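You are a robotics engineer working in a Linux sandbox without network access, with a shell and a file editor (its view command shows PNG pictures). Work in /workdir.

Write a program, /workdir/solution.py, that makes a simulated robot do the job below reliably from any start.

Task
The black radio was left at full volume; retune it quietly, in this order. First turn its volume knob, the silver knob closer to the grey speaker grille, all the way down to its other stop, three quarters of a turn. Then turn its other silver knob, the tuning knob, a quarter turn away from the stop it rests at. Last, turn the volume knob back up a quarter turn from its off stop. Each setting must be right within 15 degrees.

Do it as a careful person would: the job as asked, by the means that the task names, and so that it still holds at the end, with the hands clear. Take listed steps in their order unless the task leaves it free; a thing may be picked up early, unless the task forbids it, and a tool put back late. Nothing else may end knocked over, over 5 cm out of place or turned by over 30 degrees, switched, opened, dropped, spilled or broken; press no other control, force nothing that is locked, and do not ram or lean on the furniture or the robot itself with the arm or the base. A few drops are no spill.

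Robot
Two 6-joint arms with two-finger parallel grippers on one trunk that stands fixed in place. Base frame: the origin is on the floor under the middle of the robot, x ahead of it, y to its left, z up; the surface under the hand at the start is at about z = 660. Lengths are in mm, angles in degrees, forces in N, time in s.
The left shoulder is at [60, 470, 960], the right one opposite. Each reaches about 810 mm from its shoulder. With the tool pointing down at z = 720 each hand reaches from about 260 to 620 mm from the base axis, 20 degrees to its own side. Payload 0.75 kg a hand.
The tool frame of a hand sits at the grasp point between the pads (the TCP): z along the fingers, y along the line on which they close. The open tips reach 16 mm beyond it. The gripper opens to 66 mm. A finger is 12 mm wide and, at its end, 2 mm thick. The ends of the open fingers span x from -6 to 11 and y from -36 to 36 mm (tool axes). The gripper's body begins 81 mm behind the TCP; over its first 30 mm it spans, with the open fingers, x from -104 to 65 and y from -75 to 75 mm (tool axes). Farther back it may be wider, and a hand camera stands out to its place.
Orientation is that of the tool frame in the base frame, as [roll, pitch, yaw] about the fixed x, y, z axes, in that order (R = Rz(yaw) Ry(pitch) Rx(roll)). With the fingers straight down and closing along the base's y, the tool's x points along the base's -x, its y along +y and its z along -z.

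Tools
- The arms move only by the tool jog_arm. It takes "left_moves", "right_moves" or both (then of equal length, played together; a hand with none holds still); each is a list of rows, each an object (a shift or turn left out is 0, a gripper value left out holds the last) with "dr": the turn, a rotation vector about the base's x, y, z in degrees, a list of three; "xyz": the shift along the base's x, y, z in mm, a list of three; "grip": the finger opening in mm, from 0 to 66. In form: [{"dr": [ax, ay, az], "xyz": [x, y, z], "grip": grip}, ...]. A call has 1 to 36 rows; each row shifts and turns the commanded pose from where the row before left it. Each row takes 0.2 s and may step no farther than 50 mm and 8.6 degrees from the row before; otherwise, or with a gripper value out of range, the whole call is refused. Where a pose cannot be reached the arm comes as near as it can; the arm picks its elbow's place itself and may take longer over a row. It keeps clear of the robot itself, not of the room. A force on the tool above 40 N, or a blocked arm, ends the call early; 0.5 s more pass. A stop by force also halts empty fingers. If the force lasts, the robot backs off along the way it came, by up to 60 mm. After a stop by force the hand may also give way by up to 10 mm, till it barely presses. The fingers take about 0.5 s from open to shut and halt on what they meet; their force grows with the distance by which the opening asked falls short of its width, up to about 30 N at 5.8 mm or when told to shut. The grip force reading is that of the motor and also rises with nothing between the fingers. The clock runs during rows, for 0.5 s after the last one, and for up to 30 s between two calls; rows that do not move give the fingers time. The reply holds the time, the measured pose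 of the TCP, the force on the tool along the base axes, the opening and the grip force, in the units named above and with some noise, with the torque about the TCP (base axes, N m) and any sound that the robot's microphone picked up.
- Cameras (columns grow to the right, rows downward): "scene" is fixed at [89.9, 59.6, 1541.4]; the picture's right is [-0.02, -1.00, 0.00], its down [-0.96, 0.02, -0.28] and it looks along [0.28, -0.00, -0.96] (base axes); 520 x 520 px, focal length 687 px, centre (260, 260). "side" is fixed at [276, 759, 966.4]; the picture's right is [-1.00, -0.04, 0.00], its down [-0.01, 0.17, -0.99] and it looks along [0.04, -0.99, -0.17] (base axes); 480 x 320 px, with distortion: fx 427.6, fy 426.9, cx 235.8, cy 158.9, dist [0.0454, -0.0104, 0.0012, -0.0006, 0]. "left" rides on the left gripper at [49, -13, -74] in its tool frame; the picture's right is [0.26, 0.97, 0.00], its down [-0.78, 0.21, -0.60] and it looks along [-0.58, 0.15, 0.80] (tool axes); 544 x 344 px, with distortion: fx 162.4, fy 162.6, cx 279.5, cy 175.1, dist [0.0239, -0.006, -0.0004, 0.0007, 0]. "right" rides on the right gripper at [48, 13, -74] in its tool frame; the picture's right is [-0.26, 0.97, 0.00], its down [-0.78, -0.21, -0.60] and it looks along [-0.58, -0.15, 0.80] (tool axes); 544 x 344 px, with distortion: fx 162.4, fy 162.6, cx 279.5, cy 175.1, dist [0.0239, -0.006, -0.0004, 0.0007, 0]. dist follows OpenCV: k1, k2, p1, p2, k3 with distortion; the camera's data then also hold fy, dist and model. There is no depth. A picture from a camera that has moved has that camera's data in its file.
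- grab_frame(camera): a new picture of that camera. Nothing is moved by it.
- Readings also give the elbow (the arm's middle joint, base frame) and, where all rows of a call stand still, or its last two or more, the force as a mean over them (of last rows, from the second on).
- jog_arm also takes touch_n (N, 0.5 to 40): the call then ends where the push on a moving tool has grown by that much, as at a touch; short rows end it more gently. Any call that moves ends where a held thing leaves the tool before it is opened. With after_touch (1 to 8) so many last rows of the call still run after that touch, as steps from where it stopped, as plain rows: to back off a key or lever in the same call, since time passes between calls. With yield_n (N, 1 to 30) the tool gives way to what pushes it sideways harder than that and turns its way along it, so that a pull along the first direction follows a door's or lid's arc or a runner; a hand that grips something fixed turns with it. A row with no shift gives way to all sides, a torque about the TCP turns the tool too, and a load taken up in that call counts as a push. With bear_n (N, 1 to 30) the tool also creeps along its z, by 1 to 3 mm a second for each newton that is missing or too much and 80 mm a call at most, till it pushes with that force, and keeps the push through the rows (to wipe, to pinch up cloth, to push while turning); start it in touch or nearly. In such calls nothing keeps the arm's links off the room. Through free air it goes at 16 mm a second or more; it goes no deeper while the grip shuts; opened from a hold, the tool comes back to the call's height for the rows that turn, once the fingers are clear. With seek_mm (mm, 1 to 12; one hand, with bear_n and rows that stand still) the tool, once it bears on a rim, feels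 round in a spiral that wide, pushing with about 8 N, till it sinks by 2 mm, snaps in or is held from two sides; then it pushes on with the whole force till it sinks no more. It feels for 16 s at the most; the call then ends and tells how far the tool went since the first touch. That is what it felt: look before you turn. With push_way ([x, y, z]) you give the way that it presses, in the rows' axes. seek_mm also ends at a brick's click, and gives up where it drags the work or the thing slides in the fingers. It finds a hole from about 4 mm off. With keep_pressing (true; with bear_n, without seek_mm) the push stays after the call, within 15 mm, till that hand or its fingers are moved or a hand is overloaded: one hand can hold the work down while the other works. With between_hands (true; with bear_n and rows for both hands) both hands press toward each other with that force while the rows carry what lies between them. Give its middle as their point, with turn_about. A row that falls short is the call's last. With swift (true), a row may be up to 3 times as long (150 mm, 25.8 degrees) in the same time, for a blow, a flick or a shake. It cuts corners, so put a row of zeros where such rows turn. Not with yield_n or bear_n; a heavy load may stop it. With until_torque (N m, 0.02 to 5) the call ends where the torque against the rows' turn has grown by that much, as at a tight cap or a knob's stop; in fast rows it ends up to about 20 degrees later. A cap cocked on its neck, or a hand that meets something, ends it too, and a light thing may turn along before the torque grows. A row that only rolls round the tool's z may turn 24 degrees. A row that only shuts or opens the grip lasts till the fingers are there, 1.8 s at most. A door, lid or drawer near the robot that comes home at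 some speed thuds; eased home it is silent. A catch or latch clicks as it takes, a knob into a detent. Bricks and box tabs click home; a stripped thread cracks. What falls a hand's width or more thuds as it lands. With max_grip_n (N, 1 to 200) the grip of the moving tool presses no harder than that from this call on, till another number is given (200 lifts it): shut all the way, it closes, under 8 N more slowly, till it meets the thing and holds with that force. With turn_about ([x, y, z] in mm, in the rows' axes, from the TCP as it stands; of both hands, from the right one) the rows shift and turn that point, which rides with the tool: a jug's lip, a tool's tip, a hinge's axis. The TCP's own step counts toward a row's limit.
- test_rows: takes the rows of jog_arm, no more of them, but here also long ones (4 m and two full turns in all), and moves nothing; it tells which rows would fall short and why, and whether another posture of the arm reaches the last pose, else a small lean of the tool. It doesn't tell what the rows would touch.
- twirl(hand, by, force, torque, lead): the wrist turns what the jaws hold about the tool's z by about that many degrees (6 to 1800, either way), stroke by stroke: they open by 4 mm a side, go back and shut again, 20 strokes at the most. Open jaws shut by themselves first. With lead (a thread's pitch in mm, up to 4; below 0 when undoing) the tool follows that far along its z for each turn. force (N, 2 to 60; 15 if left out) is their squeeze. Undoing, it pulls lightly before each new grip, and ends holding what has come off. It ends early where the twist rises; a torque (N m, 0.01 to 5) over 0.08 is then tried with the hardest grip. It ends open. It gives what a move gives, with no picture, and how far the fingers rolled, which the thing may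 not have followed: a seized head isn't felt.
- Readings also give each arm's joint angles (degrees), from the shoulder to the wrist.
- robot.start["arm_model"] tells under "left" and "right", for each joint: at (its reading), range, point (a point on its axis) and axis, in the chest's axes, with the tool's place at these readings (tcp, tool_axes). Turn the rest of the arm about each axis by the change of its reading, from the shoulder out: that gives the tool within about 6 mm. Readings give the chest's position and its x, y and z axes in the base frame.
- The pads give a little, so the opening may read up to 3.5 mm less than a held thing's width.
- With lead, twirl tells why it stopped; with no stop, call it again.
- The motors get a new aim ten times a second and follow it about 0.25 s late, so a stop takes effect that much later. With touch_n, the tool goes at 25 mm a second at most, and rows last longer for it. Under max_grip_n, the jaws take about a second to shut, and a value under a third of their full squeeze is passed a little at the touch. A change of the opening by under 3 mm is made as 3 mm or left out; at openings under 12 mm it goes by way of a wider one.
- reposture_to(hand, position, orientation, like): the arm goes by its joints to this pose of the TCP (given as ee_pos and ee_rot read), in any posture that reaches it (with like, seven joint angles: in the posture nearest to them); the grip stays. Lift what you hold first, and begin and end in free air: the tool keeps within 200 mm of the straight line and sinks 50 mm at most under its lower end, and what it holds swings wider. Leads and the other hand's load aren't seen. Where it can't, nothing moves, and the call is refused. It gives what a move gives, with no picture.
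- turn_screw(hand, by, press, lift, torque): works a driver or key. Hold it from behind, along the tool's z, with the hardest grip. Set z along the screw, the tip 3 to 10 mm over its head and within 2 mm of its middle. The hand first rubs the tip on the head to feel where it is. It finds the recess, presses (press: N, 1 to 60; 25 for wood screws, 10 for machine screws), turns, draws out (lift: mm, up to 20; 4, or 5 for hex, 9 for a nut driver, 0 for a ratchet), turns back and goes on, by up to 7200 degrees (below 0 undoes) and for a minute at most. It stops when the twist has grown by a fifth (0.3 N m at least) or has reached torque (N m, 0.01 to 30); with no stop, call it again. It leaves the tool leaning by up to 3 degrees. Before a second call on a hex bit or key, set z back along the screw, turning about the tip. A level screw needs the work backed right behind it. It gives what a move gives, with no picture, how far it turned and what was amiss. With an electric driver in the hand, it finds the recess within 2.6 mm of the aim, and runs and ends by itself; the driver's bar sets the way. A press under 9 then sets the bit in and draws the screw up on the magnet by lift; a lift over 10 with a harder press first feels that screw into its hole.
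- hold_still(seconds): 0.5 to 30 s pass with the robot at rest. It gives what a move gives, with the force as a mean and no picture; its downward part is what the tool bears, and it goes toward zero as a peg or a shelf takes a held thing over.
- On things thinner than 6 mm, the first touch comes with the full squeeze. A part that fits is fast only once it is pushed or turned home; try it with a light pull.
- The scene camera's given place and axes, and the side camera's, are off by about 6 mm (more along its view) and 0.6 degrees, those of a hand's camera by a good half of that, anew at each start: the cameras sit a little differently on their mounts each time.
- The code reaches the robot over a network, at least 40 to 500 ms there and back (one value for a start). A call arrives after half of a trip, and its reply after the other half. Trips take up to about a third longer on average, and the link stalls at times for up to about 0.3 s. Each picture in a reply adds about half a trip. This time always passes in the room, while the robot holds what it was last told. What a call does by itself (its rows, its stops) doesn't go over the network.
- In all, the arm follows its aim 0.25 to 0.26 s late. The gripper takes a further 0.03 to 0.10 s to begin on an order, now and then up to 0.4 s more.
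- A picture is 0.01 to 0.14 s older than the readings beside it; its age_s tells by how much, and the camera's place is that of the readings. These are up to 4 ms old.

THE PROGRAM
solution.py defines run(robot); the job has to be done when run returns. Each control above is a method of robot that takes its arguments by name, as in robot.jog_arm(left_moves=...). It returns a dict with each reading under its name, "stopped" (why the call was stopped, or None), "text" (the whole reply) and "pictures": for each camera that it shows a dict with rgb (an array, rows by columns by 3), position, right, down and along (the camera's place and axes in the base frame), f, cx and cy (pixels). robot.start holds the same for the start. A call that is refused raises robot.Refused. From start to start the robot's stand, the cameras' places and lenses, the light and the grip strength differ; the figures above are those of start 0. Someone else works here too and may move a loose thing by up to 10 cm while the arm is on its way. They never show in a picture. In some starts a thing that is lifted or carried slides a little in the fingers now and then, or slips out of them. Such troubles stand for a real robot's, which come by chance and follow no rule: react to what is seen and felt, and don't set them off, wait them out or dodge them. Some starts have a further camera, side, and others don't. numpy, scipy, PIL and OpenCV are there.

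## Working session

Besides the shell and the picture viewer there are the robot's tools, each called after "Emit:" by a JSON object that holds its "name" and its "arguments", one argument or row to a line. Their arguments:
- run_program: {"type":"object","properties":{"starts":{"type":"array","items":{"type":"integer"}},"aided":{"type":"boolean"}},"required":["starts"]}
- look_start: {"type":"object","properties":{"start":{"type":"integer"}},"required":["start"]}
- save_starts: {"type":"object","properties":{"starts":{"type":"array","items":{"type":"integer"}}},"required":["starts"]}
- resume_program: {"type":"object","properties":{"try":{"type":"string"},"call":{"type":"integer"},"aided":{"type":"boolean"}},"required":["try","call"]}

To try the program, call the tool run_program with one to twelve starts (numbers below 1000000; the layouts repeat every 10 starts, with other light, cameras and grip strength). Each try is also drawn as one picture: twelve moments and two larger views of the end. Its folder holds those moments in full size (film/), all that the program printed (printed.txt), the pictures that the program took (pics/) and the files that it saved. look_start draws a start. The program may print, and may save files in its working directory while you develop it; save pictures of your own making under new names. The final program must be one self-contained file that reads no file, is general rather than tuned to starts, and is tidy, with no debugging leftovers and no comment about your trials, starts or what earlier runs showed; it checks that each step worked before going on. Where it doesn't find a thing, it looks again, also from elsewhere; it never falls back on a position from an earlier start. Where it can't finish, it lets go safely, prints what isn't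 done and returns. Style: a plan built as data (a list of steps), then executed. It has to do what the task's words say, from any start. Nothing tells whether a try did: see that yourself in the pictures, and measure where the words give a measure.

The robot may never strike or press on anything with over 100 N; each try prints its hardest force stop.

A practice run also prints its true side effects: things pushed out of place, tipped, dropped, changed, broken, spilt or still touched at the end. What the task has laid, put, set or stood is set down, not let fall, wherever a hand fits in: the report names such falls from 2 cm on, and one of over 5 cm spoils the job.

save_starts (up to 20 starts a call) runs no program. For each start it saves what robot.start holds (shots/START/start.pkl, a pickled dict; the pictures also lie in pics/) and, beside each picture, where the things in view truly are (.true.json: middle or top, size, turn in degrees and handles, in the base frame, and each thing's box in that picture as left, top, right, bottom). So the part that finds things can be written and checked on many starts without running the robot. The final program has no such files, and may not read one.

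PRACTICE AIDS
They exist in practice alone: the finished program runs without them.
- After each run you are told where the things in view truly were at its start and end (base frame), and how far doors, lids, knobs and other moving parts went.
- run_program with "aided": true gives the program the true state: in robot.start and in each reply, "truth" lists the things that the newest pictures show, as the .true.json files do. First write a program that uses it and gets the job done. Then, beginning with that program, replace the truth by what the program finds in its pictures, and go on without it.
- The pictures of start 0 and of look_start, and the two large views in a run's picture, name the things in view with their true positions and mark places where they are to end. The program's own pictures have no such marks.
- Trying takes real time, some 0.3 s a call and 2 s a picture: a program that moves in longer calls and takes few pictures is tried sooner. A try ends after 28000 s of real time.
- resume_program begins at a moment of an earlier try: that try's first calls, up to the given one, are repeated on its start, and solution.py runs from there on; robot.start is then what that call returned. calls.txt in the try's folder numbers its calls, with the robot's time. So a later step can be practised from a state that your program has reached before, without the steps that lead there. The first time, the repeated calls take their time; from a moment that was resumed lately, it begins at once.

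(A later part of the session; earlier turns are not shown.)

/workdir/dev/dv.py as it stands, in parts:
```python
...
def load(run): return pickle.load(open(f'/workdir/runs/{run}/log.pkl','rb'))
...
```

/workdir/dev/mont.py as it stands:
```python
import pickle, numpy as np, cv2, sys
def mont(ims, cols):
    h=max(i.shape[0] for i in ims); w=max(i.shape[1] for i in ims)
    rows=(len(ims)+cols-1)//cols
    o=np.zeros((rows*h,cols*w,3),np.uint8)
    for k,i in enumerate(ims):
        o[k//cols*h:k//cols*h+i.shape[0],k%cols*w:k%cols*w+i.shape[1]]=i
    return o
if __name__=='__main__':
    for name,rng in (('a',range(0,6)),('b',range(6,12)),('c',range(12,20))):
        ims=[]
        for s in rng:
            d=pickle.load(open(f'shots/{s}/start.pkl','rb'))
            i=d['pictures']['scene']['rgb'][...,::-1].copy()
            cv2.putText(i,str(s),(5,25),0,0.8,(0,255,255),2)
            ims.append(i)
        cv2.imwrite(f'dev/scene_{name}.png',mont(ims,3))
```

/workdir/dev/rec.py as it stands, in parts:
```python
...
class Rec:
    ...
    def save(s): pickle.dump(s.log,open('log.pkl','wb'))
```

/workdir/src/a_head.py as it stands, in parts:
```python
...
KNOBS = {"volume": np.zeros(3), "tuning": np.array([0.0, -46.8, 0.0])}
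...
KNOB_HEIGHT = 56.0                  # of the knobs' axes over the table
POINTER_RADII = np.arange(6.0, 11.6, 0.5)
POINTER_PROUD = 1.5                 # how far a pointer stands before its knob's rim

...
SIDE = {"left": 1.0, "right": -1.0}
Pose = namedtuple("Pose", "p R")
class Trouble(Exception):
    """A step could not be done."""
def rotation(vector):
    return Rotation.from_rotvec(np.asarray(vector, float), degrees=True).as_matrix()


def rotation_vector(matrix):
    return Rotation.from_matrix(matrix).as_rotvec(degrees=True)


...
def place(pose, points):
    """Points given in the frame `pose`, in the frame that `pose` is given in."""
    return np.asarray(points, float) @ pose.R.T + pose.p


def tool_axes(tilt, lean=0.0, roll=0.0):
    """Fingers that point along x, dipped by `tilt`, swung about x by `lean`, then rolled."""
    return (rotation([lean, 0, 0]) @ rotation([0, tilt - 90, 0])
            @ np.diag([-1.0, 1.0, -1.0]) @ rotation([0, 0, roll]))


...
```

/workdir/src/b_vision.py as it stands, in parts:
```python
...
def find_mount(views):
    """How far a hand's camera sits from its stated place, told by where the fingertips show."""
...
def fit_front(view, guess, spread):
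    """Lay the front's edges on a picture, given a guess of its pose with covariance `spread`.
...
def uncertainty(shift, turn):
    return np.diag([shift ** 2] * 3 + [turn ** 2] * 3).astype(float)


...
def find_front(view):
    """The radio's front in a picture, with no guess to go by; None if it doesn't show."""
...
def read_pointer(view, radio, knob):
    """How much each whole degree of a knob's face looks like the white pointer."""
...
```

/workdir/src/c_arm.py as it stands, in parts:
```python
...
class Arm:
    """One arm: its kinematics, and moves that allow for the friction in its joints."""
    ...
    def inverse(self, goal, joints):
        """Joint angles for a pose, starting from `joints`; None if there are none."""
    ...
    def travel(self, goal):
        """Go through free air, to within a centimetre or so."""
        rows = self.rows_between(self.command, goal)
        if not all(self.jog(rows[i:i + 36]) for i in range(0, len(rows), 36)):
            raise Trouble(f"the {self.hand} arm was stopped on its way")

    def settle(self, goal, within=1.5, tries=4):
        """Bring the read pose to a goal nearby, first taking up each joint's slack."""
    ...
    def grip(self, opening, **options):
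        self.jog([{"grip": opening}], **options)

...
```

```bash
cd /workdir; cat src/c_arm.py; cat dev/rec.py; cat dev/dv.py
```

```text
# ---------------------------------------------------------------------------------- moving

JOINTS = [0, 1, 3, 4, 5, 6]                             # the model's third joint is fixed
SLACK = np.array([0.06, 0.90, 0.25, 0.00, 0.10, 0.00])  # half of each joint's friction band


class Arm:
    """One arm: its kinematics, and moves that allow for the friction in its joints."""

    def __init__(self, robot, hand):
        self.robot, self.hand, self.side = robot, hand, SIDE[hand]
        start, model = robot.start, robot.start["arm_model"][hand]
        chest = Pose(np.array(start["chest position"]), np.array(start["chest axes"]).T)
        self.zero = np.array(model["at"])[JOINTS]
        self.limits = np.array(model["range"])[JOINTS]
        self.points = place(chest, np.array(model["point"])[JOINTS])
        self.axes = np.array(model["axis"])[JOINTS] @ chest.R.T
        self.axes /= np.linalg.norm(self.axes, axis=1)[:, None]
        self.home = Pose(place(chest, model["tcp"]),
                         Rotation.from_matrix(chest.R @ np.array(model["tool_axes"]).T).as_matrix())
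        self.lag = np.zeros(6)          # how far each joint's command is ahead within its band
        self.mount = np.zeros(3)
        self._read(start)
        self.command = self.pose
        camera = View(start["pictures"][hand])
        self.from_camera = Pose(camera.axes @ (self.pose.p - camera.position), camera.axes @ self.pose.R)

    def forward(self, joints):
        """The tool's pose, and how it changes per degree of each joint."""
        R, p, points, axes = np.eye(3), np.zeros(3), [], []
        for point, axis, turn in zip(self.points, self.axes,
                                     rotation(self.axes * (joints - self.zero)[:, None])):
            points.append(R @ point + p)
            axes.append(R @ axis)
            R, p = R @ turn, R @ (point - turn @ point) + p
        tool = Pose(R @ self.home.p + p, R @ self.home.R)
        return tool, np.hstack([np.radians(np.cross(axes, tool.p - points)), axes]).T

    def inverse(self, goal, joints):
        """Joint angles for a pose, starting from `joints`; None if there are none."""
        for _ in range(40):
            tool, slopes = self.forward(joints)
            miss = np.r_[goal.p - tool.p, rotation_vector(goal.R @ tool.R.T)]
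            if np.abs(miss).max() < 0.005:
                return joints
            step = np.linalg.solve(slopes.T @ slopes + 1e-4 * np.eye(6), slopes.T @ miss)
            joints = joints + step * min(1.0, 20.0 / np.abs(step).max())
        return None

    def _read(self, reply):
        name = self.hand + "_"
        self.pose = Pose(np.array(reply[name + "ee_pos"], float),
                         Rotation.from_euler("xyz", reply[name + "ee_rot"], degrees=True).as_matrix())
        self.opening = reply[name + "gripper_width"]
        coarse = np.array(reply[name + "joint angles"], float)[JOINTS]
        fine = self.inverse(self.pose, coarse)
        self.joints = fine if fine is not None and np.abs(fine - coarse).max() < 1 else coarse

    def jog(self, rows, turned=np.zeros(6), **options):
        """Play rows, which turn the joints' commands by `turned`; False if they fell short."""
        before = self.joints
        reply = self.robot.jog_arm(**{self.hand + "_moves": rows}, **options)
        self.reply = reply
        self._read(reply)
        self.lag = np.clip(self.lag + turned - (self.joints - before), -SLACK, SLACK)
        if reply["stopped"] or "out of reach" in reply["text"]:
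            self.command = self.forward(self.joints + self.lag)[0]
            return False
        for row in rows:
            self.command = Pose(self.command.p + row.get("xyz", 0.0),
                                rotation(row.get("dr", np.zeros(3))) @ self.command.R)
        return True

    @staticmethod
    def rows_between(start, end, stride=30.0, swing=6.0):
        shift, turn = end.p - start.p, rotation_vector(end.R @ start.R.T)
        count = int(np.ceil(max(np.linalg.norm(shift) / stride, np.linalg.norm(turn) / swing, 1)))
        return [{"xyz": (shift / count).tolist(), "dr": (turn / count).tolist()} for _ in range(count)]

    def travel(self, goal):
        """Go through free air, to within a centimetre or so."""
        rows = self.rows_between(self.command, goal)
        if not all(self.jog(rows[i:i + 36]) for i in range(0, len(rows), 36)):
            raise Trouble(f"the {self.hand} arm was stopped on its way")

    def settle(self, goal, within=1.5, tries=4):
        """Bring the read pose to a goal nearby, first taking up each joint's slack."""
        for attempt in range(tries):
            turn_left = np.linalg.norm(rotation_vector(goal.R @ self.pose.R.T))
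            if np.linalg.norm(goal.p - self.pose.p) < within and turn_left < 1.5:
                break
            wanted = self.inverse(goal, self.joints)
            aimed = self.inverse(self.command, self.joints)
            if wanted is None or aimed is None:
                raise Trouble(f"the {self.hand} arm can't reach")
            change = wanted - self.joints
            take_up = (np.sign(change) * SLACK - self.lag) * (np.abs(change) > 0.04) * 0.85 ** attempt
            taut, end = (self.forward(aimed + take_up + share * change)[0] for share in (0, 1))
            rows = (self.rows_between(self.command, taut)
                    + self.rows_between(taut, end, stride=8.0, swing=5.0) + [{}])
            if not self.jog(rows, take_up + change):
                raise Trouble(f"the {self.hand} arm was stopped")
        return np.linalg.norm(goal.p - self.pose.p)

    def roll(self, angle, **options):
        """Turn the last joint alone."""
        count = int(np.ceil(abs(angle) / 7.0))
        row = {"dr": (self.command.R[:, 2] * angle / count).tolist()}
        return self.jog([row] * count + [{}], **options)

    def grip(self, opening, **options):
        self.jog([{"grip": opening}], **options)

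    def look(self):
        picture = self.robot.grab_frame(camera=self.hand)["pictures"][self.hand]
        return self.view(picture)

    def view(self, picture):
        camera = Pose(np.array(picture["position"], float),
                      np.array([picture["right"], picture["down"], picture["along"]], float).T)
        tool = Pose(place(camera, self.from_camera.p), camera.R @ self.from_camera.R)
        return View(picture, tool, self.opening, self.mount)

# ---- development recorder
import pickle
np.set_printoptions(precision=1,suppress=True,linewidth=200)
class Rec:
    def __init__(s,robot):
        s._r=robot; s.start=robot.start; s.Refused=robot.Refused; s.log=[('start',{},robot.start)]
    def __getattr__(s,n):
        f=getattr(s._r,n)
        def g(**k):
            r=f(**k); s.log.append((n,k,r)); return r
        return g
    def save(s): pickle.dump(s.log,open('log.pkl','wb'))
import pickle,sys,numpy as np,cv2
from mont import mont
np.set_printoptions(precision=2,suppress=True,linewidth=200)
src=''.join(open('/workdir/src/'+f).read() for f in('a_head.py','b_vision.py','c_arm.py'))
exec(src)
def load(run): return pickle.load(open(f'/workdir/runs/{run}/log.pkl','rb'))
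def rpose(r,h): return Pose(np.array(r[h+'_ee_pos']),Rotation.from_euler('xyz',r[h+'_ee_rot'],degrees=True).as_matrix())
def shots(run,h='left'):
    L=load(run);out=[];last=L[0][2]
    out.append((last['pictures'][h],rpose(last,h),last[h+'_gripper_width'],last.get('truth')))
    for n,k,r in L[1:]:
        if h+'_ee_pos' in r: last=r
        if n=='pic': last=r['read']
        if h in r.get('pictures',{}): out.append((r['pictures'][h],rpose(last,h),last[h+'_gripper_width'],r.get('truth')))
    return out
def draw(v,pose,box=None,sc=2,txt=''):
    i=(255*(v.rgb[...,::-1]/255.)**0.6).astype(np.uint8)
    if box is None: box=(0,0,544,344)
    x0,y0,x1,y1=box
    i=cv2.resize(i[y0:y1,x0:x1],None,fx=sc,fy=sc,interpolation=cv2.INTER_CUBIC)
    if pose is not None:
        u=v.project(place(pose,EDGES[0]));ok=v.shows(u)
        for q,o in zip(u,ok): cv2.circle(i,tuple(((q-[x0,y0]+.5)*sc).astype(int)),0,(0,255,255) if o else (0,0,255),-1)
    cv2.putText(i,txt,(2,12),0,.4,(255,255,255))
    return i
```

```bash
cd /workdir; tail -80 solution.py; cat dev/t2.py; cat dev/kin.py; cat dev/mont.py
```

```text
    @staticmethod
    def rows_between(start, end, stride=30.0, swing=6.0):
        shift, turn = end.p - start.p, rotation_vector(end.R @ start.R.T)
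        count = int(np.ceil(max(np.linalg.norm(shift) / stride, np.linalg.norm(turn) / swing, 1)))
        return [{"xyz": (shift / count).tolist(), "dr": (turn / count).tolist()} for _ in range(count)]

    def travel(self, goal):
        """Go through free air, to within a centimetre or so."""
        rows = self.rows_between(self.command, goal)
        if not all(self.jog(rows[i:i + 36]) for i in range(0, len(rows), 36)):
            raise Trouble(f"the {self.hand} arm was stopped on its way")

    def settle(self, goal, within=0.6, tries=5):
        """Bring the read pose to a goal nearby, first taking up each joint's slack."""
        for attempt in range(tries):
            turn_left = np.linalg.norm(rotation_vector(goal.R @ self.pose.R.T))
            if np.linalg.norm(goal.p - self.pose.p) < within and turn_left < 1.5:
                break
            wanted = self.inverse(goal, self.joints)
            aimed = self.inverse(self.command, self.joints)
            if wanted is None or aimed is None:
                raise Trouble(f"the {self.hand} arm can't reach")
            change = wanted - self.joints
            take_up = (np.sign(change) * SLACK - self.lag) * (np.abs(change) > 0.04) * 0.85 ** attempt
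            taut, end = (self.forward(aimed + take_up + share * change)[0] for share in (0, 1))
            rows = (self.rows_between(self.command, taut)
                    + self.rows_between(taut, end, stride=8.0, swing=5.0) + [{}])
            if not self.jog(rows, take_up + change):
                raise Trouble(f"the {self.hand} arm was stopped")
        return np.linalg.norm(goal.p - self.pose.p)

    def roll(self, angle, **options):
        """Turn the last joint alone."""
        count = int(np.ceil(abs(angle) / 7.0))
        row = {"dr": (self.command.R[:, 2] * angle / count).tolist()}
        return self.jog([row] * count + [{}], **options)

    def grip(self, opening, **options):
        self.jog([{"grip": opening}], **options)

    def look(self):
        picture = self.robot.grab_frame(camera=self.hand)["pictures"][self.hand]
        return View(picture, self.pose, self.opening, self.mount)

# ---- development recorder
import pickle
np.set_printoptions(precision=1,suppress=True,linewidth=200)
class Rec:
    def __init__(s,robot):
        s._r=robot; s.start=robot.start; s.Refused=robot.Refused; s.log=[('start',{},robot.start)]
    def __getattr__(s,n):
        f=getattr(s._r,n)
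        def g(**k):
            r=f(**k); s.log.append((n,k,r)); return r
        return g
    def save(s): pickle.dump(s.log,open('log.pkl','wb'))
def run(robot):
    robot=Rec(robot)
    try: body(robot)
    finally: robot.save()
def body(robot):
    np.set_printoptions(precision=2,suppress=True,linewidth=200,sign=' ',floatmode='fixed')
    T={t['name']:t for t in robot.start['truth']}
    k=np.array(T['radio volume knob']['centre'])-[8,0,0]
    L,R=Arm(robot,'left'),Arm(robot,'right')
    D=tool_axes(90)
    for a in (R,L):
        a.travel(Pose(np.r_[a.pose.p[:2],970],D))
    R.travel(Pose(np.array([330.,-380,960]),D))
    L.travel(Pose(np.array([330.,200,950]),D))
    L.travel(Pose(np.array([340.,130,900]),tool_axes(45)));L.look()
    L.travel(Pose(k+[-50,10,40],tool_axes(33,-10)));L.look()
    for i in range(2):
        q=L.joints;L.jog([{}]*3);print('still',L.joints-q)
    for j in (0,3,4,2):
        for d in (.3,.3,.3,.3,-.3,-.3,-.3,-.3,-.3,1.,-1.,.3):
            qc=L.inverse(L.command,L.joints);qc[j]+=d;q=L.joints
            L.jog(L.rows_between(L.command,L.forward(qc)[0]))
            print(j,d,'dq',L.joints-q,'lag',qc-L.joints)
    L.travel(Pose(k+[-60,20,80],tool_axes(40)))
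from dv import *
import dv
data=[]
for run in('003_start0','003_start5','004_start3','004_start7','004_start8'):
    S=shots(run);m=find_mount([View(p,T,w) for p,T,w,_ in S[:3]])
    pose=None
    for n,(p,T,w,tr) in enumerate(S):
        if n<(4 if run[:3]=='003' else 1): continue
        v=View(p,T,w,m)
        f=find_front(v) if pose is None else fit_front(v,fit_front(v,pose,uncertainty(5,3)).pose,uncertainty(3,3))
        pose=f.pose;data.append((run,n,v,f))
for pr in(0.5,1,1.5,2):
    dv.POINTER_PROUD=pr;E=[]
    for run,n,v,f in data:
        for k,t in(('volume',270),('tuning',0)):
            if f.seen[k]<.9: continue
            s=read_pointer(v,f.pose,k);a=s.argmax();o=s[np.abs(wrap(np.arange(360)-a))>20].max()
            E.append((wrap(a-t),s.max(),o,k=='volume'))
    E=np.array(E);ok=np.abs(E[:,0])<15
    print(pr,ok.mean(),[(E[ok&(E[:,3]==j),0].mean().round(1),E[ok&(E[:,3]==j),0].std().round(1)) for j in(1,0)])
    if pr==1.5: print(E[:,:3].T)
import pickle, numpy as np
from scipy.spatial.transform import Rotation as Rot
from scipy.optimize import least_squares
d=pickle.load(open('/workdir/shots/0/start.pkl','rb'))
def fk(q,side='left',pts=False):
    m=d['arm_model'][side]
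    R=np.eye(3);t=np.zeros(3);P=[]
    for i in range(7):
        a=np.array(m['axis'][i]);p=np.array(m['point'][i])
        P.append(R@p+t+[0,0,960])
        if not a.any(): continue
        Ri=Rot.from_rotvec(a/np.linalg.norm(a)*np.radians(q[i]-m['at'][i])).as_matrix()
        t=R@(p-Ri@p)+t;R=R@Ri
    pos=R@np.array(m['tcp'])+t+[0,0,960]; Rt=R@np.array(m['tool_axes']).T
    return (pos,Rt,P) if pts else (pos,Rt)
def ik(p,R,q0,side='left'):
    m=d['arm_model'][side]; idx=[0,1,3,4,5,6]
    def full(x):
        q=np.zeros(7);q[idx]=x;return q
    def f(x):
        a,B=fk(full(x),side);return np.r_[a-p,200*Rot.from_matrix(B@R.T).as_rotvec()]
    rg=np.array(m['range'])[idx]
    r=least_squares(f,np.array(q0)[idx],bounds=(rg[:,0],rg[:,1]))
    return full(r.x),np.linalg.norm(r.fun)
def toolR(theta,phi,yaw=0):
    R0=np.diag([-1.,1,-1])
    return (Rot.from_euler('z',yaw,degrees=True)*Rot.from_euler('x',phi,degrees=True)*Rot.from_euler('y',-theta,degrees=True)).as_matrix()@R0
if __name__=='__main__':
    np.set_printoptions(precision=0,suppress=True,linewidth=200)
    for side in('left','right'):
      for knob in ([453,48,716],[503,1,716],[503,98,716],[553,-60,716]):
        for th in (55,):
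            q=d['arm_model'][side]['at']
            for phi in (0,-60,-45,-30,-15,0,15,30,45):
                q,e=ik(np.array(knob,float),toolR(th,phi),q,side)
                P=fk(q,side,True)[2]
                print(side,knob,th,phi,q,round(e,1),'elbow',P[3],'wrist',P[5])
import pickle, numpy as np, cv2, sys
def mont(ims, cols):
    h=max(i.shape[0] for i in ims); w=max(i.shape[1] for i in ims)
    rows=(len(ims)+cols-1)//cols
    o=np.zeros((rows*h,cols*w,3),np.uint8)
    for k,i in enumerate(ims):
        o[k//cols*h:k//cols*h+i.shape[0],k%cols*w:k%cols*w+i.shape[1]]=i
    return o
if __name__=='__main__':
    for name,rng in (('a',range(0,6)),('b',range(6,12)),('c',range(12,20))):
        ims=[]
        for s in rng:
            d=pickle.load(open(f'shots/{s}/start.pkl','rb'))
            i=d['pictures']['scene']['rgb'][...,::-1].copy()
            cv2.putText(i,str(s),(5,25),0,0.8,(0,255,255),2)
            ims.append(i)
        cv2.imwrite(f'dev/scene_{name}.png',mont(ims,3))
```

View /workdir/start0/pics/000_side.png

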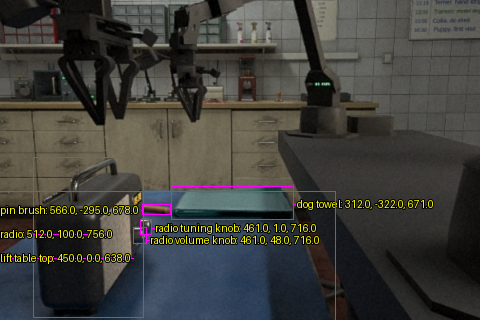

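```bash
cd /workdir/dev; cat > p1.py <<'E'
from dv import *
class Fake:
    def __init__(s,n): s.start=pickle.load(open(f'/workdir/shots/{n}/start.pkl','rb'))
r=Fake(0);L=Arm(r,'left')
print(r.start['arm_model']['left'])
np.set_printoptions(precision=0,suppress=True,linewidth=200)
def chain(a,q):
    R,p,P=np.eye(3),np.zeros(3),[]
    for pt,turn in zip(a.points,rotation(a.axes*(q-a.zero)[:,None])):
        P.append(R@pt+p);R,p=R@turn,R@(pt-turn@pt)+p
    return P
for k in([453,48,716],[453,1,716],[503,98,716],[503,48,716],[503,1,716]):
    for tilt in(15,20,25,30,35):
        for lean in(0,-15,-30,-45):
            R=tool_axes(tilt,lean);g=Pose(np.array(k)+[9,0,0]-18*R[:,2],R)
            q=L.inverse(g,np.array([66.,53,93,-95,47,151]))
            low=min(place(g,[[a,b,-81] for a in(-30,30) for b in(-75,75)]+[[65,30,-74],[65,-30,-74]])[:,2])-660
            P=chain(L,q)
            if q[1]<72: print(k,tilt,lean,q,'wrist',P[4],'elbow',P[2],'low',round(low))
E
python3 p1.py
```

```text
{'at': [30.27, 19.22, 0.0, 86.35, -0.07, 75.14, 30.14], 'range': [[-175.0, 175.0], [-104.0, 70.0], [0.0, 0.0], [2.0, 178.0], [-175.0, 175.0], [-105.0, 126.0], [-175.0, 175.0]], 'point': [[60.0, 470.0, -48.0], [60.0, 470.0, 0.0], [60.0, 470.0, 0.0], [193.9, 391.9, 263.7], [360.2, 294.7, 210.0], [443.4, 246.2, 183.1], [442.4, 246.9, 78.4]], 'axis': [[0.0, 0.0, -1.0], [0.5041, 0.8636, 0.0], [0.0, 0.0, 0.0], [0.5041, 0.8636, 0.0], [-0.8319, 0.4856, 0.2684], [0.5044, 0.8635, 0.0011], [0.0101, -0.0072, 0.9999]], 'slides': [False, False, False, False, False, False, False], 'tcp': [441.5, 247.6, -16.6], 'tool_axes': [[-1.0, 0.0018, 0.0093], [0.0018, 1.0, 0.0072], [-0.0093, 0.0072, -0.9999]]}
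[453, 48, 716] 15 0 [  66.   67.   80. -102.   64.  146.] wrist [252.  48. 773.] elbow [ 184.  198. 1023.] low 17
[453, 48, 716] 15 -15 [  65.   66.   84. -108.   63.  166.] wrist [252.  63. 771.] elbow [ 187.  200. 1029.] low 11
[453, 48, 716] 15 -30 [  64.   66.   87. -115.   63.  185.] wrist [252.  76. 765.] elbow [ 190.  202. 1030.] low 7
[453, 48, 716] 15 -45 [  63.   66.   88. -121.   65.  204.] wrist [252.  88. 756.] elbow [ 194.  203. 1027.] low 1
[453, 48, 716] 20 0 [ 65.  64.  81. -99.  59. 143.] wrist [257.  48. 791.] elbow [ 186.  202. 1038.] low 26
[453, 48, 716] 20 -15 [  64.   63.   86. -107.   57.  164.] wrist [257.  67. 788.] elbow [ 189.  206. 1045.] low 20
[453, 48, 716] 20 -30 [  63.   62.   90. -116.   58.  186.] wrist [257.  85. 781.] elbow [ 194.  209. 1046.] low 15
[453, 48, 716] 20 -45 [  62.   63.   92. -125.   61.  206.] wrist [257. 101. 769.] elbow [ 199.  210. 1042.] low 7
[453, 48, 716] 25 0 [ 64.  62.  82. -95.  55. 140.] wrist [265.  48. 808.] elbow [ 188.  207. 1050.] low 36
[453, 48, 716] 25 -15 [  63.   60.   88. -106.   52.  163.] wrist [265.  72. 805.] elbow [ 192.  213. 1060.] low 29
[453, 48, 716] 25 -30 [  61.   59.   93. -119.   52.  186.] wrist [265.  94. 796.] elbow [ 198.  217. 1061.] low 24
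[453, 48, 716] 25 -45 [  60.   61.   96. -130.   56.  209.] wrist [265. 113. 781.] elbow [ 205.  218. 1056.] low 13
[453, 48, 716] 30 0 [ 63.  59.  83. -90.  51. 135.] wrist [274.  48. 825.] elbow [ 190.  213. 1062.] low 46
[453, 48, 716] 30 -15 [  62.   57.   90. -104.   46.  160.] wrist [274.  76. 821.] elbow [ 196.  220. 1073.] low 38
[453, 48, 716] 30 -30 [  60.   57.   95. -121.   46.  187.] wrist [274. 102. 810.] elbow [ 203.  225. 1075.] low 32
[453, 48, 716] 30 -45 [  58.   58.   98. -135.   51.  212.] wrist [274. 125. 793.] elbow [ 211.  227. 1068.] low 20
[453, 48, 716] 35 0 [ 62.  57.  83. -84.  47. 129.] wrist [284.  48. 841.] elbow [ 194.  218. 1071.] low 56
[453, 48, 716] 35 -15 [  60.   55.   91. -101.   40.  156.] wrist [284.  80. 837.] elbow [ 199.  228. 1084.] low 48
[453, 48, 716] 35 -30 [  58.   54.   97. -123.   40.  187.] wrist [284. 110. 824.] elbow [ 207.  234. 1087.] low 41
[453, 48, 716] 35 -45 [  56.   56.  101. -141.   46.  215.] wrist [284. 136. 804.] elbow [ 217.  236. 1079.] low 26
[453, 1, 716] 15 -15 [  67.   71.   70. -102.   62.  156.] wrist [252.  16. 771.] elbow [ 178.  191. 1002.] low 11
[453, 1, 716] 15 -30 [  66.   70.   73. -108.   61.  175.] wrist [252.  29. 765.] elbow [ 181.  193. 1006.] low 7
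[453, 1, 716] 15 -45 [  66.   70.   76. -114.   62.  195.] wrist [252.  41. 756.] elbow [ 184.  194. 1005.] low 1
[453, 1, 716] 20 0 [ 67.  70.  67. -92.  60. 133.] wrist [257.   1. 791.] elbow [ 177.  192. 1008.] low 26
[453, 1, 716] 20 -15 [  66.   68.   73. -100.   57.  154.] wrist [257.  20. 788.] elbow [ 181.  195. 1019.] low 20
[453, 1, 716] 20 -30 [  65.   67.   77. -109.   56.  176.] wrist [257.  38. 781.] elbow [ 185.  198. 1024.] low 15
[453, 1, 716] 20 -45 [  65.   67.   80. -118.   57.  197.] wrist [257.  54. 769.] elbow [ 189.  199. 1022.] low 7
[453, 1, 716] 25 0 [ 66.  67.  68. -87.  56. 129.] wrist [265.   1. 808.] elbow [ 180.  195. 1020.] low 36
[453, 1, 716] 25 -15 [ 65.  65.  75. -97.  52. 152.] wrist [265.  25. 805.] elbow [ 184.  201. 1034.] low 29
[453, 1, 716] 25 -30 [  64.   64.   81. -110.   50.  176.] wrist [265.  47. 796.] elbow [ 189.  204. 1040.] low 24
[453, 1, 716] 25 -45 [  63.   64.   84. -122.   53.  200.] wrist [265.  66. 781.] elbow [ 194.  206. 1037.] low 13
[453, 1, 716] 30 0 [ 66.  65.  68. -82.  53. 124.] wrist [274.   1. 825.] elbow [ 183.  199. 1031.] low 46
[453, 1, 716] 30 -15 [ 64.  62.  77. -94.  46. 149.] wrist [274.  29. 821.] elbow [ 188.  206. 1048.] low 38
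[453, 1, 716] 30 -30 [  63.   61.   83. -111.   45.  176.] wrist [274.  55. 810.] elbow [ 193.  211. 1054.] low 32
[453, 1, 716] 30 -45 [  61.   62.   88. -127.   47.  203.] wrist [274.  78. 793.] elbow [ 200.  213. 1050.] low 20
[453, 1, 716] 35 0 [ 65.  64.  68. -75.  50. 118.] wrist [284.   1. 841.] elbow [ 187.  204. 1040.] low 56
[453, 1, 716] 35 -15 [ 63.  60.  78. -90.  41. 144.] wrist [284.  33. 837.] elbow [ 192.  213. 1059.] low 48
[453, 1, 716] 35 -30 [  61.   58.   85. -111.   38.  176.] wrist [284.  63. 824.] elbow [ 198.  219. 1066.] low 41
[453, 1, 716] 35 -45 [  60.   59.   90. -132.   42.  206.] wrist [284.  89. 804.] elbow [ 206.  222. 1062.] low 26
[503, 98, 716] 15 0 [  57.   65.   86. -112.   61.  152.] wrist [302.  98. 773.] elbow [ 222.  221. 1034.] low 17
[503, 98, 716] 15 -15 [  56.   64.   89. -119.   60.  171.] wrist [302. 113. 771.] elbow [ 226.  225. 1038.] low 11
[503, 98, 716] 15 -30 [  55.   64.   91. -125.   61.  191.] wrist [302. 126. 765.] elbow [ 230.  228. 1038.] low 7
[503, 98, 716] 15 -45 [  54.   65.   93. -131.   64.  209.] wrist [302. 138. 756.] elbow [ 235.  230. 1034.] low 1
[503, 98, 716] 20 0 [  56.   62.   87. -109.   56.  149.] wrist [307.  98. 791.] elbow [ 222.  226. 1048.] low 26
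[503, 98, 716] 20 -15 [  55.   61.   91. -118.   55.  170.] wrist [307. 117. 788.] elbow [ 227.  232. 1054.] low 20
[503, 98, 716] 20 -30 [  54.   61.   94. -128.   56.  191.] wrist [307. 135. 781.] elbow [ 233.  236. 1053.] low 15
[503, 98, 716] 20 -45 [  52.   62.   96. -136.   59.  212.] wrist [307. 151. 769.] elbow [ 240.  238. 1048.] low 7
[503, 98, 716] 25 0 [  56.   60.   88. -105.   51.  145.] wrist [315.  98. 808.] elbow [ 223.  232. 1061.] low 36
[503, 98, 716] 25 -15 [  54.   58.   93. -118.   49.  168.] wrist [315. 122. 805.] elbow [ 229.  239. 1068.] low 29
[503, 98, 716] 25 -30 [  52.   58.   97. -131.   50.  192.] wrist [315. 144. 796.] elbow [ 237.  244. 1067.] low 24
[503, 98, 716] 25 -45 [  50.   60.   99. -142.   55.  214.] wrist [315. 163. 781.] elbow [ 245.  248. 1060.] low 13
[503, 98, 716] 30 0 [  55.   57.   88. -100.   46.  140.] wrist [324.  98. 825.] elbow [ 225.  238. 1071.] low 46
[503, 98, 716] 30 -15 [  53.   56.   94. -116.   43.  166.] wrist [324. 126. 821.] elbow [ 231.  247. 1080.] low 38
[503, 98, 716] 30 -30 [  50.   56.   98. -133.   44.  193.] wrist [324. 152. 810.] elbow [ 240.  254. 1080.] low 32
[503, 98, 716] 30 -45 [  48.   57.  101. -148.   50.  217.] wrist [324. 175. 793.] elbow [ 250.  258. 1072.] low 20
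[503, 98, 716] 35 0 [ 54.  56.  87. -94.  41. 133.] wrist [334.  98. 841.] elbow [ 227.  244. 1080.] low 56
[503, 98, 716] 35 -15 [  51.   53.   94. -114.   36.  162.] wrist [334. 130. 837.] elbow [ 234.  255. 1091.] low 48
[503, 98, 716] 35 -30 [  49.   53.   99. -137.   38.  194.] wrist [334. 160. 824.] elbow [ 243.  263. 1091.] low 41
[503, 98, 716] 35 -45 [  46.   55.  102. -154.   45.  220.] wrist [334. 186. 804.] elbow [ 255.  268. 1082.] low 26
[503, 48, 716] 15 0 [  60.   70.   73. -105.   60.  142.] wrist [302.  48. 773.] elbow [ 210.  208. 1009.] low 17
[503, 48, 716] 15 -15 [  59.   68.   77. -111.   59.  162.] wrist [302.  63. 771.] elbow [ 214.  211. 1016.] low 11
[503, 48, 716] 15 -30 [  58.   68.   79. -118.   59.  182.] wrist [302.  76. 765.] elbow [ 217.  214. 1018.] low 7
[503, 48, 716] 15 -45 [  58.   68.   81. -124.   60.  201.] wrist [302.  88. 756.] elbow [ 221.  216. 1015.] low 1
[503, 48, 716] 20 0 [  60.   67.   74. -101.   56.  138.] wrist [307.  48. 791.] elbow [ 212.  212. 1023.] low 26
[503, 48, 716] 20 -15 [  58.   65.   79. -109.   53.  160.] wrist [307.  67. 788.] elbow [ 216.  217. 1032.] low 20
[503, 48, 716] 20 -30 [  57.   65.   83. -119.   53.  182.] wrist [307.  85. 781.] elbow [ 221.  220. 1034.] low 15
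[503, 48, 716] 20 -45 [  56.   65.   85. -128.   56.  203.] wrist [307. 101. 769.] elbow [ 226.  223. 1030.] low 7
[503, 48, 716] 25 0 [ 59.  65.  75. -96.  51. 134.] wrist [315.  48. 808.] elbow [ 213.  216. 1035.] low 36
[503, 48, 716] 25 -15 [  57.   62.   81. -107.   48.  158.] wrist [315.  72. 805.] elbow [ 218.  223. 1046.] low 29
[503, 48, 716] 25 -30 [  56.   62.   86. -121.   47.  183.] wrist [315.  94. 796.] elbow [ 224.  228. 1049.] low 24
[503, 48, 716] 25 -45 [  54.   63.   88. -133.   51.  206.] wrist [315. 113. 781.] elbow [ 231.  231. 1044.] low 13
[503, 48, 716] 30 0 [ 58.  63.  75. -90.  47. 128.] wrist [324.  48. 825.] elbow [ 216.  221. 1045.] low 46
[503, 48, 716] 30 -15 [  56.   60.   82. -105.   42.  154.] wrist [324.  76. 821.] elbow [ 221.  229. 1058.] low 38
[503, 48, 716] 30 -30 [  54.   59.   88. -123.   41.  183.] wrist [324. 102. 810.] elbow [ 228.  236. 1062.] low 32
[503, 48, 716] 30 -45 [  53.   60.   91. -139.   46.  209.] wrist [324. 125. 793.] elbow [ 236.  239. 1056.] low 20
[503, 48, 716] 35 0 [ 57.  61.  74. -83.  44. 121.] wrist [334.  48. 841.] elbow [ 219.  226. 1054.] low 56
[503, 48, 716] 35 -15 [  55.   58.   83. -100.   36.  150.] wrist [334.  80. 837.] elbow [ 225.  236. 1069.] low 48
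[503, 48, 716] 35 -30 [  53.   57.   89. -124.   35.  183.] wrist [334. 110. 824.] elbow [ 232.  244. 1073.] low 41
[503, 48, 716] 35 -45 [  51.   58.   93. -145.   41.  213.] wrist [334. 136. 804.] elbow [ 242.  249. 1067.] low 26
[503, 1, 716] 20 -15 [  61.   71.   65. -101.   53.  149.] wrist [307.  20. 788.] elbow [ 206.  205. 1002.] low 20
[503, 1, 716] 20 -30 [  60.   70.   70. -111.   51.  172.] wrist [307.  38. 781.] elbow [ 210.  208. 1008.] low 15
[503, 1, 716] 20 -45 [  59.   70.   73. -120.   52.  194.] wrist [307.  54. 769.] elbow [ 215.  210. 1007.] low 7
[503, 1, 716] 25 0 [ 61.  71.  59. -87.  53. 122.] wrist [315.   1. 808.] elbow [ 205.  204. 1000.] low 36
[503, 1, 716] 25 -15 [ 60.  68.  67. -97.  48. 146.] wrist [315.  25. 805.] elbow [ 209.  209. 1017.] low 29
[503, 1, 716] 25 -30 [  59.   67.   73. -111.   46.  172.] wrist [315.  47. 796.] elbow [ 214.  214. 1024.] low 24
[503, 1, 716] 25 -45 [  58.   67.   77. -124.   47.  197.] wrist [315.  66. 781.] elbow [ 220.  217. 1023.] low 13
[503, 1, 716] 30 0 [ 61.  69.  59. -80.  50. 116.] wrist [324.   1. 825.] elbow [ 208.  207. 1010.] low 46
[503, 1, 716] 30 -15 [ 59.  66.  68. -93.  43. 142.] wrist [324.  29. 821.] elbow [ 213.  214. 1030.] low 38
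[503, 1, 716] 30 -30 [  58.   64.   75. -111.   40.  171.] wrist [324.  55. 810.] elbow [ 219.  220. 1038.] low 32
[503, 1, 716] 30 -45 [  56.   64.   80. -129.   42.  200.] wrist [324.  78. 793.] elbow [ 225.  224. 1036.] low 20
[503, 1, 716] 35 0 [ 60.  68.  58. -73.  48. 109.] wrist [334.   1. 841.] elbow [ 212.  211. 1017.] low 56
[503, 1, 716] 35 -15 [ 58.  64.  69. -88.  38. 136.] wrist [334.  33. 837.] elbow [ 217.  220. 1040.] low 48
[503, 1, 716] 35 -30 [  56.   62.   77. -111.   34.  170.] wrist [334.  63. 824.] elbow [ 223.  228. 1050.] low 41
[503, 1, 716] 35 -45 [  54.   62.   82. -134.   37.  203.] wrist [334.  89. 804.] elbow [ 231.  232. 1048.] low 26
```

```bash
cd /workdir; cat > src/d_job.py <<'E'


# ---------------------------------------------------------------------------------- holding

STROKE = 40.0           # the longest roll of one stroke
OPEN, SQUEEZE = 38.0, 10.0
PINCH_DEPTH = 9.0       # how far behind a knob's face the fingertips cross its axis
TIP_LENGTH = 18.0
# The way in to a knob: offsets from the hold in the radio's frame, each with an added tilt.
WAY_IN = [((-60, 0, 150), 15), ((-55, 0, 70), 10), ((-35, 0, 30), 3), ((-16, 0, 8), 0), ((0, 0, 0), 0)]
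ABOVE, VIEWPOINT, HOLD = 0, 1, len(WAY_IN) - 1
BODY = np.array([[x, y, -81.0] for x in (-30, 30) for y in (-75, 75)] + [[65, -30, -74], [65, 30, -74]])
STAND_EDGE = np.array([176.0, 833.0])           # x and z of the front edge of the robot's stand
WRIST = np.array([0.0, 0.0, -200.0])
REACHING = np.array([62.0, 58.0, 85.0, -95.0, 48.0, 145.0])     # the left arm's posture at a knob
MIRROR = np.array([-1.0, 1.0, 1.0, -1.0, 1.0, -1.0])

Grasp = namedtuple("Grasp", "knob tilt lean")


def station(radio, grasp, stage, roll=0.0):
    """The tool's pose at one stage of the way in."""
    offset, steeper = WAY_IN[stage]
    R = tool_axes(grasp.tilt + steeper, grasp.lean, roll)
    p = KNOBS[grasp.knob] + [PINCH_DEPTH, 0, 0] - TIP_LENGTH * R[:, 2] + offset
    return Pose(place(radio, p), radio.R @ R)


def has_room(arm, radio, grasp):
    """Whether the joints, the table and the robot's stand leave room for a grasp."""
    joints = REACHING * (MIRROR if arm.side < 0 else 1)
    margin = np.array([5.0, 3.0, 12.0, 5.0, 5.0, 4.0])
    stages = [(stage, 0.0) for stage in range(HOLD)] + [(HOLD, -STROKE / 2), (HOLD, STROKE / 2)]
    for stage, roll in stages:
        pose = station(radio, grasp, stage, roll)
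        joints = arm.inverse(pose, joints)
        if joints is None or np.any(np.abs(joints - arm.limits.mean(1)) > np.ptp(arm.limits, axis=1) / 2 - margin):
            return False
        height = (place(pose, BODY) - radio.p) @ radio.R[:, 2] + KNOB_HEIGHT
        from_stand = np.linalg.norm(np.maximum(place(pose, WRIST)[[0, 2]] - STAND_EDGE, 0))
        if height.min() < 15 or from_stand < 58:
            return False
    return True


def choose_grasp(arm, radio, knob):
    """The flattest grasp of a knob that an arm has room for; None if there is none."""
    for tilt in range(24, 57, 3):
        for lean in (0, -5, -10, -15, -20, -25, 10, 20):
            grasp = Grasp(knob, tilt, lean * arm.side)
            if has_room(arm, radio, grasp):
                return grasp
    return None


# ---------------------------------------------------------------------------------- the job

SAFE_HEIGHT = 965.0
PARKED = np.array([330.0, 380.0, 960.0])
LOOKOUTS = [((340, 130, 900), 45), ((300, 100, 920), 70), ((400, 130, 900), 55),
            ((310, 20, 920), 65), ((310, 220, 920), 60)]


class Lost(Trouble):
    """The radio is no longer where it was seen."""


class Job:
    def __init__(self, robot):
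        self.robot = robot
        self.arms = {hand: Arm(robot, hand) for hand in SIDE}
        self.arm = self.arms["left"]
        self.radio = self.spread = self.seen_from = None
        self.grasp = self.stage = None
        self.roll = 0.0
        self.pointer, self.first = {}, {}
        self.plain_views = {hand: [arm.view(robot.start["pictures"][hand])] for hand, arm in self.arms.items()}

    def lift_hands(self):
        for arm in self.arms.values():
            arm.travel(Pose(np.r_[arm.pose.p[:2], SAFE_HEIGHT], tool_axes(90)))
        other = self.arms["right"]
        other.travel(Pose(PARKED * [1, other.side, 1], tool_axes(90)))
        self.arm.travel(Pose(np.array([330.0, 200.0, 950.0]), tool_axes(90)))
        self.plain_views["left"].append(self.arm.look())

    def find_radio(self):
        arm = self.arm
        for position, tilt in LOOKOUTS:
            arm.travel(Pose(np.array(position) * [1, arm.side, 1], tool_axes(tilt)))
            arm.mount = np.zeros(3)
            picture = arm.picture()
            self.plain_views[arm.hand].append(arm.view(picture))
            arm.mount = find_mount(self.plain_views[arm.hand])
            fit = find_front(arm.view(picture))
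            if fit:
                self.radio, self.spread, self.seen_from = fit.pose, fit.spread, arm.pose
                self.stage = None
                print("found", self.radio.p, rotation_vector(self.radio.R), "mount", arm.mount)
                return
        raise Trouble("the radio was not found")

    def track(self):
        arm = self.arm
        view = arm.look()
        way = np.linalg.norm(arm.pose.p - self.seen_from.p)
        turn = np.linalg.norm(rotation_vector(arm.pose.R @ self.seen_from.R.T))
        spread = self.spread + uncertainty(min(1.5 + 0.04 * way + 0.04 * turn, 6), min(1 + 0.01 * way + 0.03 * turn, 3))
        fit = fit_front(view, self.radio, spread)
        fit = fit_front(view, fit.pose, spread)
        self.radio, self.spread, self.seen_from = fit.pose, fit.spread, arm.pose
        self.fit = fit
        self.reading = {}
        for knob in KNOBS:
            s = read_pointer(view, self.radio, knob)
            self.reading[knob] = (float(s.argmax()), s.max())
        return view

    def go(self, stage, roll=0.0):
        goal = station(self.radio, self.grasp, stage, roll)
        if stage <= VIEWPOINT:
            self.arm.travel(goal)
        else:
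            self.arm.settle(goal)
        self.stage, self.roll = stage, roll

    def miss(self):
        goal = station(self.radio, self.grasp, self.stage, self.roll)
        return (self.arm.pose.p + TIP_LENGTH * self.arm.pose.R[:, 2] - goal.p - TIP_LENGTH * goal.R[:, 2]) @ self.radio.R, rotation_vector(goal.R.T @ self.arm.pose.R)
E
python3 - <<'E'
import re
s=open('/workdir/src/c_arm.py').read()
s=s.replace('''    def look(self):
        picture = self.robot.grab_frame(camera=self.hand)["pictures"][self.hand]
        return self.view(picture)
''','''    def picture(self):
        return self.robot.grab_frame(camera=self.hand)["pictures"][self.hand]

    def look(self):
        return self.view(self.picture())
''')
open('/workdir/src/c_arm.py','w').write(s)
E
sed -i 's/^POINTER_PROUD = 1.5 /POINTER_PROUD = 2.5 /' src/a_head.py
cat > dev/e1.py <<'E'
def run(robot):
    robot=Rec(robot)
    try: body(robot)
    finally: robot.save()
def tru(robot):
    for n,k,r in robot.log[::-1]:
        if 'truth' in r and 'pictures' in r and r['pictures']:
            T={t['name']:t for t in r['truth']}
            return [T.get(n,{}).get('now') for n in('radio volume knob','radio tuning knob')],T.get('radio',{}).get('centre')
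def body(robot):
    J=Job(robot);J.lift_hands();J.find_radio();a=J.arm
    J.grasp=choose_grasp(a,J.radio,'volume');print(J.grasp)
    def rep(t):
        J.track();m=J.miss()
        print(t,'miss',m[0],m[1],'fit',[f"{J.fit.seen[k]:.1f}/{J.fit.matched[k]:.1f}" for k in J.fit.seen],'ptr',[f"{x:.0f}:{y:.1f}" for x,y in J.reading.values()],tru(robot))
    J.go(0);a.grip(OPEN)
    for s in(1,2,3):
        J.go(s);rep(s)
    J.go(3,20);rep(3)
    J.go(4,20);rep(4)
    for i in range(4):
        if np.linalg.norm(J.miss()[0])>1.5: J.go(4,20);rep('fix')
        a.grip(0,max_grip_n=SQUEEZE);print(' closed',a.opening,a.reply['left_grasp_force'],a.reply['left_ft_force'])
        if i==0: rep('closed')
        a.roll(-40);J.roll=-20;print(' rolled',a.opening,a.reply['left_ft_force'],a.reply['left_torque'],a.reply['stopped'])
        if i==0: rep('rolled')
        a.grip(OPEN);a.roll(40);J.roll=20
        rep('back')
    for s in(3,2,1): J.go(s)
    rep('end')
E
cat src/a_head.py src/b_vision.py src/c_arm.py src/d_job.py dev/rec.py dev/e1.py > solution.py
cd dev; cat > p2.py <<'E'
from dv import *
exec(open('/workdir/src/d_job.py').read())
import time
class Fake:
    def __init__(s,n): s.start=pickle.load(open(f'/workdir/shots/{n}/start.pkl','rb'))
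r=Fake(0);L=Arm(r,'left');R=Arm(r,'right')
print(r.start['arm_model']['right']['at'],r.start['arm_model']['right']['axis'])
for k in([453,48,716],[503,98,716],[503,48,716],[353,48,716],[403,48,716],[603,48,716],[503,-52,716],[573,-22,716],[503,198,716]):
  for a in(L,R):
    t=time.time()
    print(k,a.hand,[choose_grasp(a,Pose(np.array(k,float),np.eye(3)),kn) for kn in KNOBS],round(time.time()-t,1))
E
python3 p2.py
```

```text
[43.99, 23.82, 0.0, 85.37, -0.07, 71.4, 43.88] [[0.0, 0.0, 1.0], [-0.6945, 0.7195, 0.0], [0.0, 0.0, 0.0], [-0.6945, 0.7195, 0.0], [0.6795, 0.6559, -0.3288], [-0.6948, 0.7192, -0.0011], [-0.0067, -0.008, -0.9999]]
[453, 48, 716] left [Grasp(knob='volume', tilt=24, lean=0.0), Grasp(knob='tuning', tilt=27, lean=0.0)] 0.1
[453, 48, 716] right [None, None] 0.9
[503, 98, 716] left [Grasp(knob='volume', tilt=24, lean=0.0), Grasp(knob='tuning', tilt=24, lean=0.0)] 0.0
[503, 98, 716] right [None, None] 1.1
[503, 48, 716] left [Grasp(knob='volume', tilt=24, lean=0.0), Grasp(knob='tuning', tilt=27, lean=-15.0)] 0.0
[503, 48, 716] right [None, None] 0.5
[353, 48, 716] left [Grasp(knob='volume', tilt=48, lean=0.0), Grasp(knob='tuning', tilt=48, lean=0.0)] 0.3
[353, 48, 716] right [None, None] 0.5
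[403, 48, 716] left [Grasp(knob='volume', tilt=42, lean=0.0), Grasp(knob='tuning', tilt=42, lean=0.0)] 0.3
[403, 48, 716] right [None, None] 0.5
[603, 48, 716] left [Grasp(knob='volume', tilt=36, lean=-20.0), None] 0.4
[603, 48, 716] right [None, None] 0.8
[503, -52, 716] left [Grasp(knob='volume', tilt=45, lean=-25.0), None] 0.6
[503, -52, 716] right [None, None] 0.4
[573, -22, 716] left [None, None] 0.7
[573, -22, 716] right [None, None] 0.5
[503, 198, 716] left [Grasp(knob='volume', tilt=24, lean=10.0), Grasp(knob='tuning', tilt=24, lean=10.0)] 0.0
[503, 198, 716] right [None, None] 1.0
```

```bash
cd /workdir; python3 - <<'E'
s=open('/workdir/src/d_job.py').read()
s=s.replace('''MIRROR = np.array([-1.0, 1.0, 1.0, -1.0, 1.0, -1.0])\n''','').replace("REACHING * (MIRROR if arm.side < 0 else 1)","REACHING").replace("# the left arm's posture at a knob","# an arm's posture at a knob")
open('/workdir/src/d_job.py','w').write(s)
E
cat src/a_head.py src/b_vision.py src/c_arm.py src/d_job.py dev/rec.py dev/e1.py > solution.py; cd dev; python3 p2.py | grep right
```

```text
[453, 48, 716] right [Grasp(knob='volume', tilt=33, lean=20.0), Grasp(knob='tuning', tilt=27, lean=-0.0)] 0.1
[503, 98, 716] right [None, Grasp(knob='tuning', tilt=42, lean=25.0)] 0.8
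[503, 48, 716] right [Grasp(knob='volume', tilt=42, lean=25.0), Grasp(knob='tuning', tilt=30, lean=10.0)] 0.3
[353, 48, 716] right [Grasp(knob='volume', tilt=48, lean=-0.0), Grasp(knob='tuning', tilt=48, lean=-0.0)] 0.4
[403, 48, 716] right [Grasp(knob='volume', tilt=42, lean=-0.0), Grasp(knob='tuning', tilt=42, lean=-0.0)] 0.3
[603, 48, 716] right [None, None] 1.0
[503, -52, 716] right [Grasp(knob='volume', tilt=24, lean=-0.0), Grasp(knob='tuning', tilt=24, lean=-0.0)] 0.0
[573, -22, 716] right [Grasp(knob='volume', tilt=36, lean=20.0), Grasp(knob='tuning', tilt=24, lean=10.0)] 0.2
[503, 198, 716] right [None, None] 1.4
```

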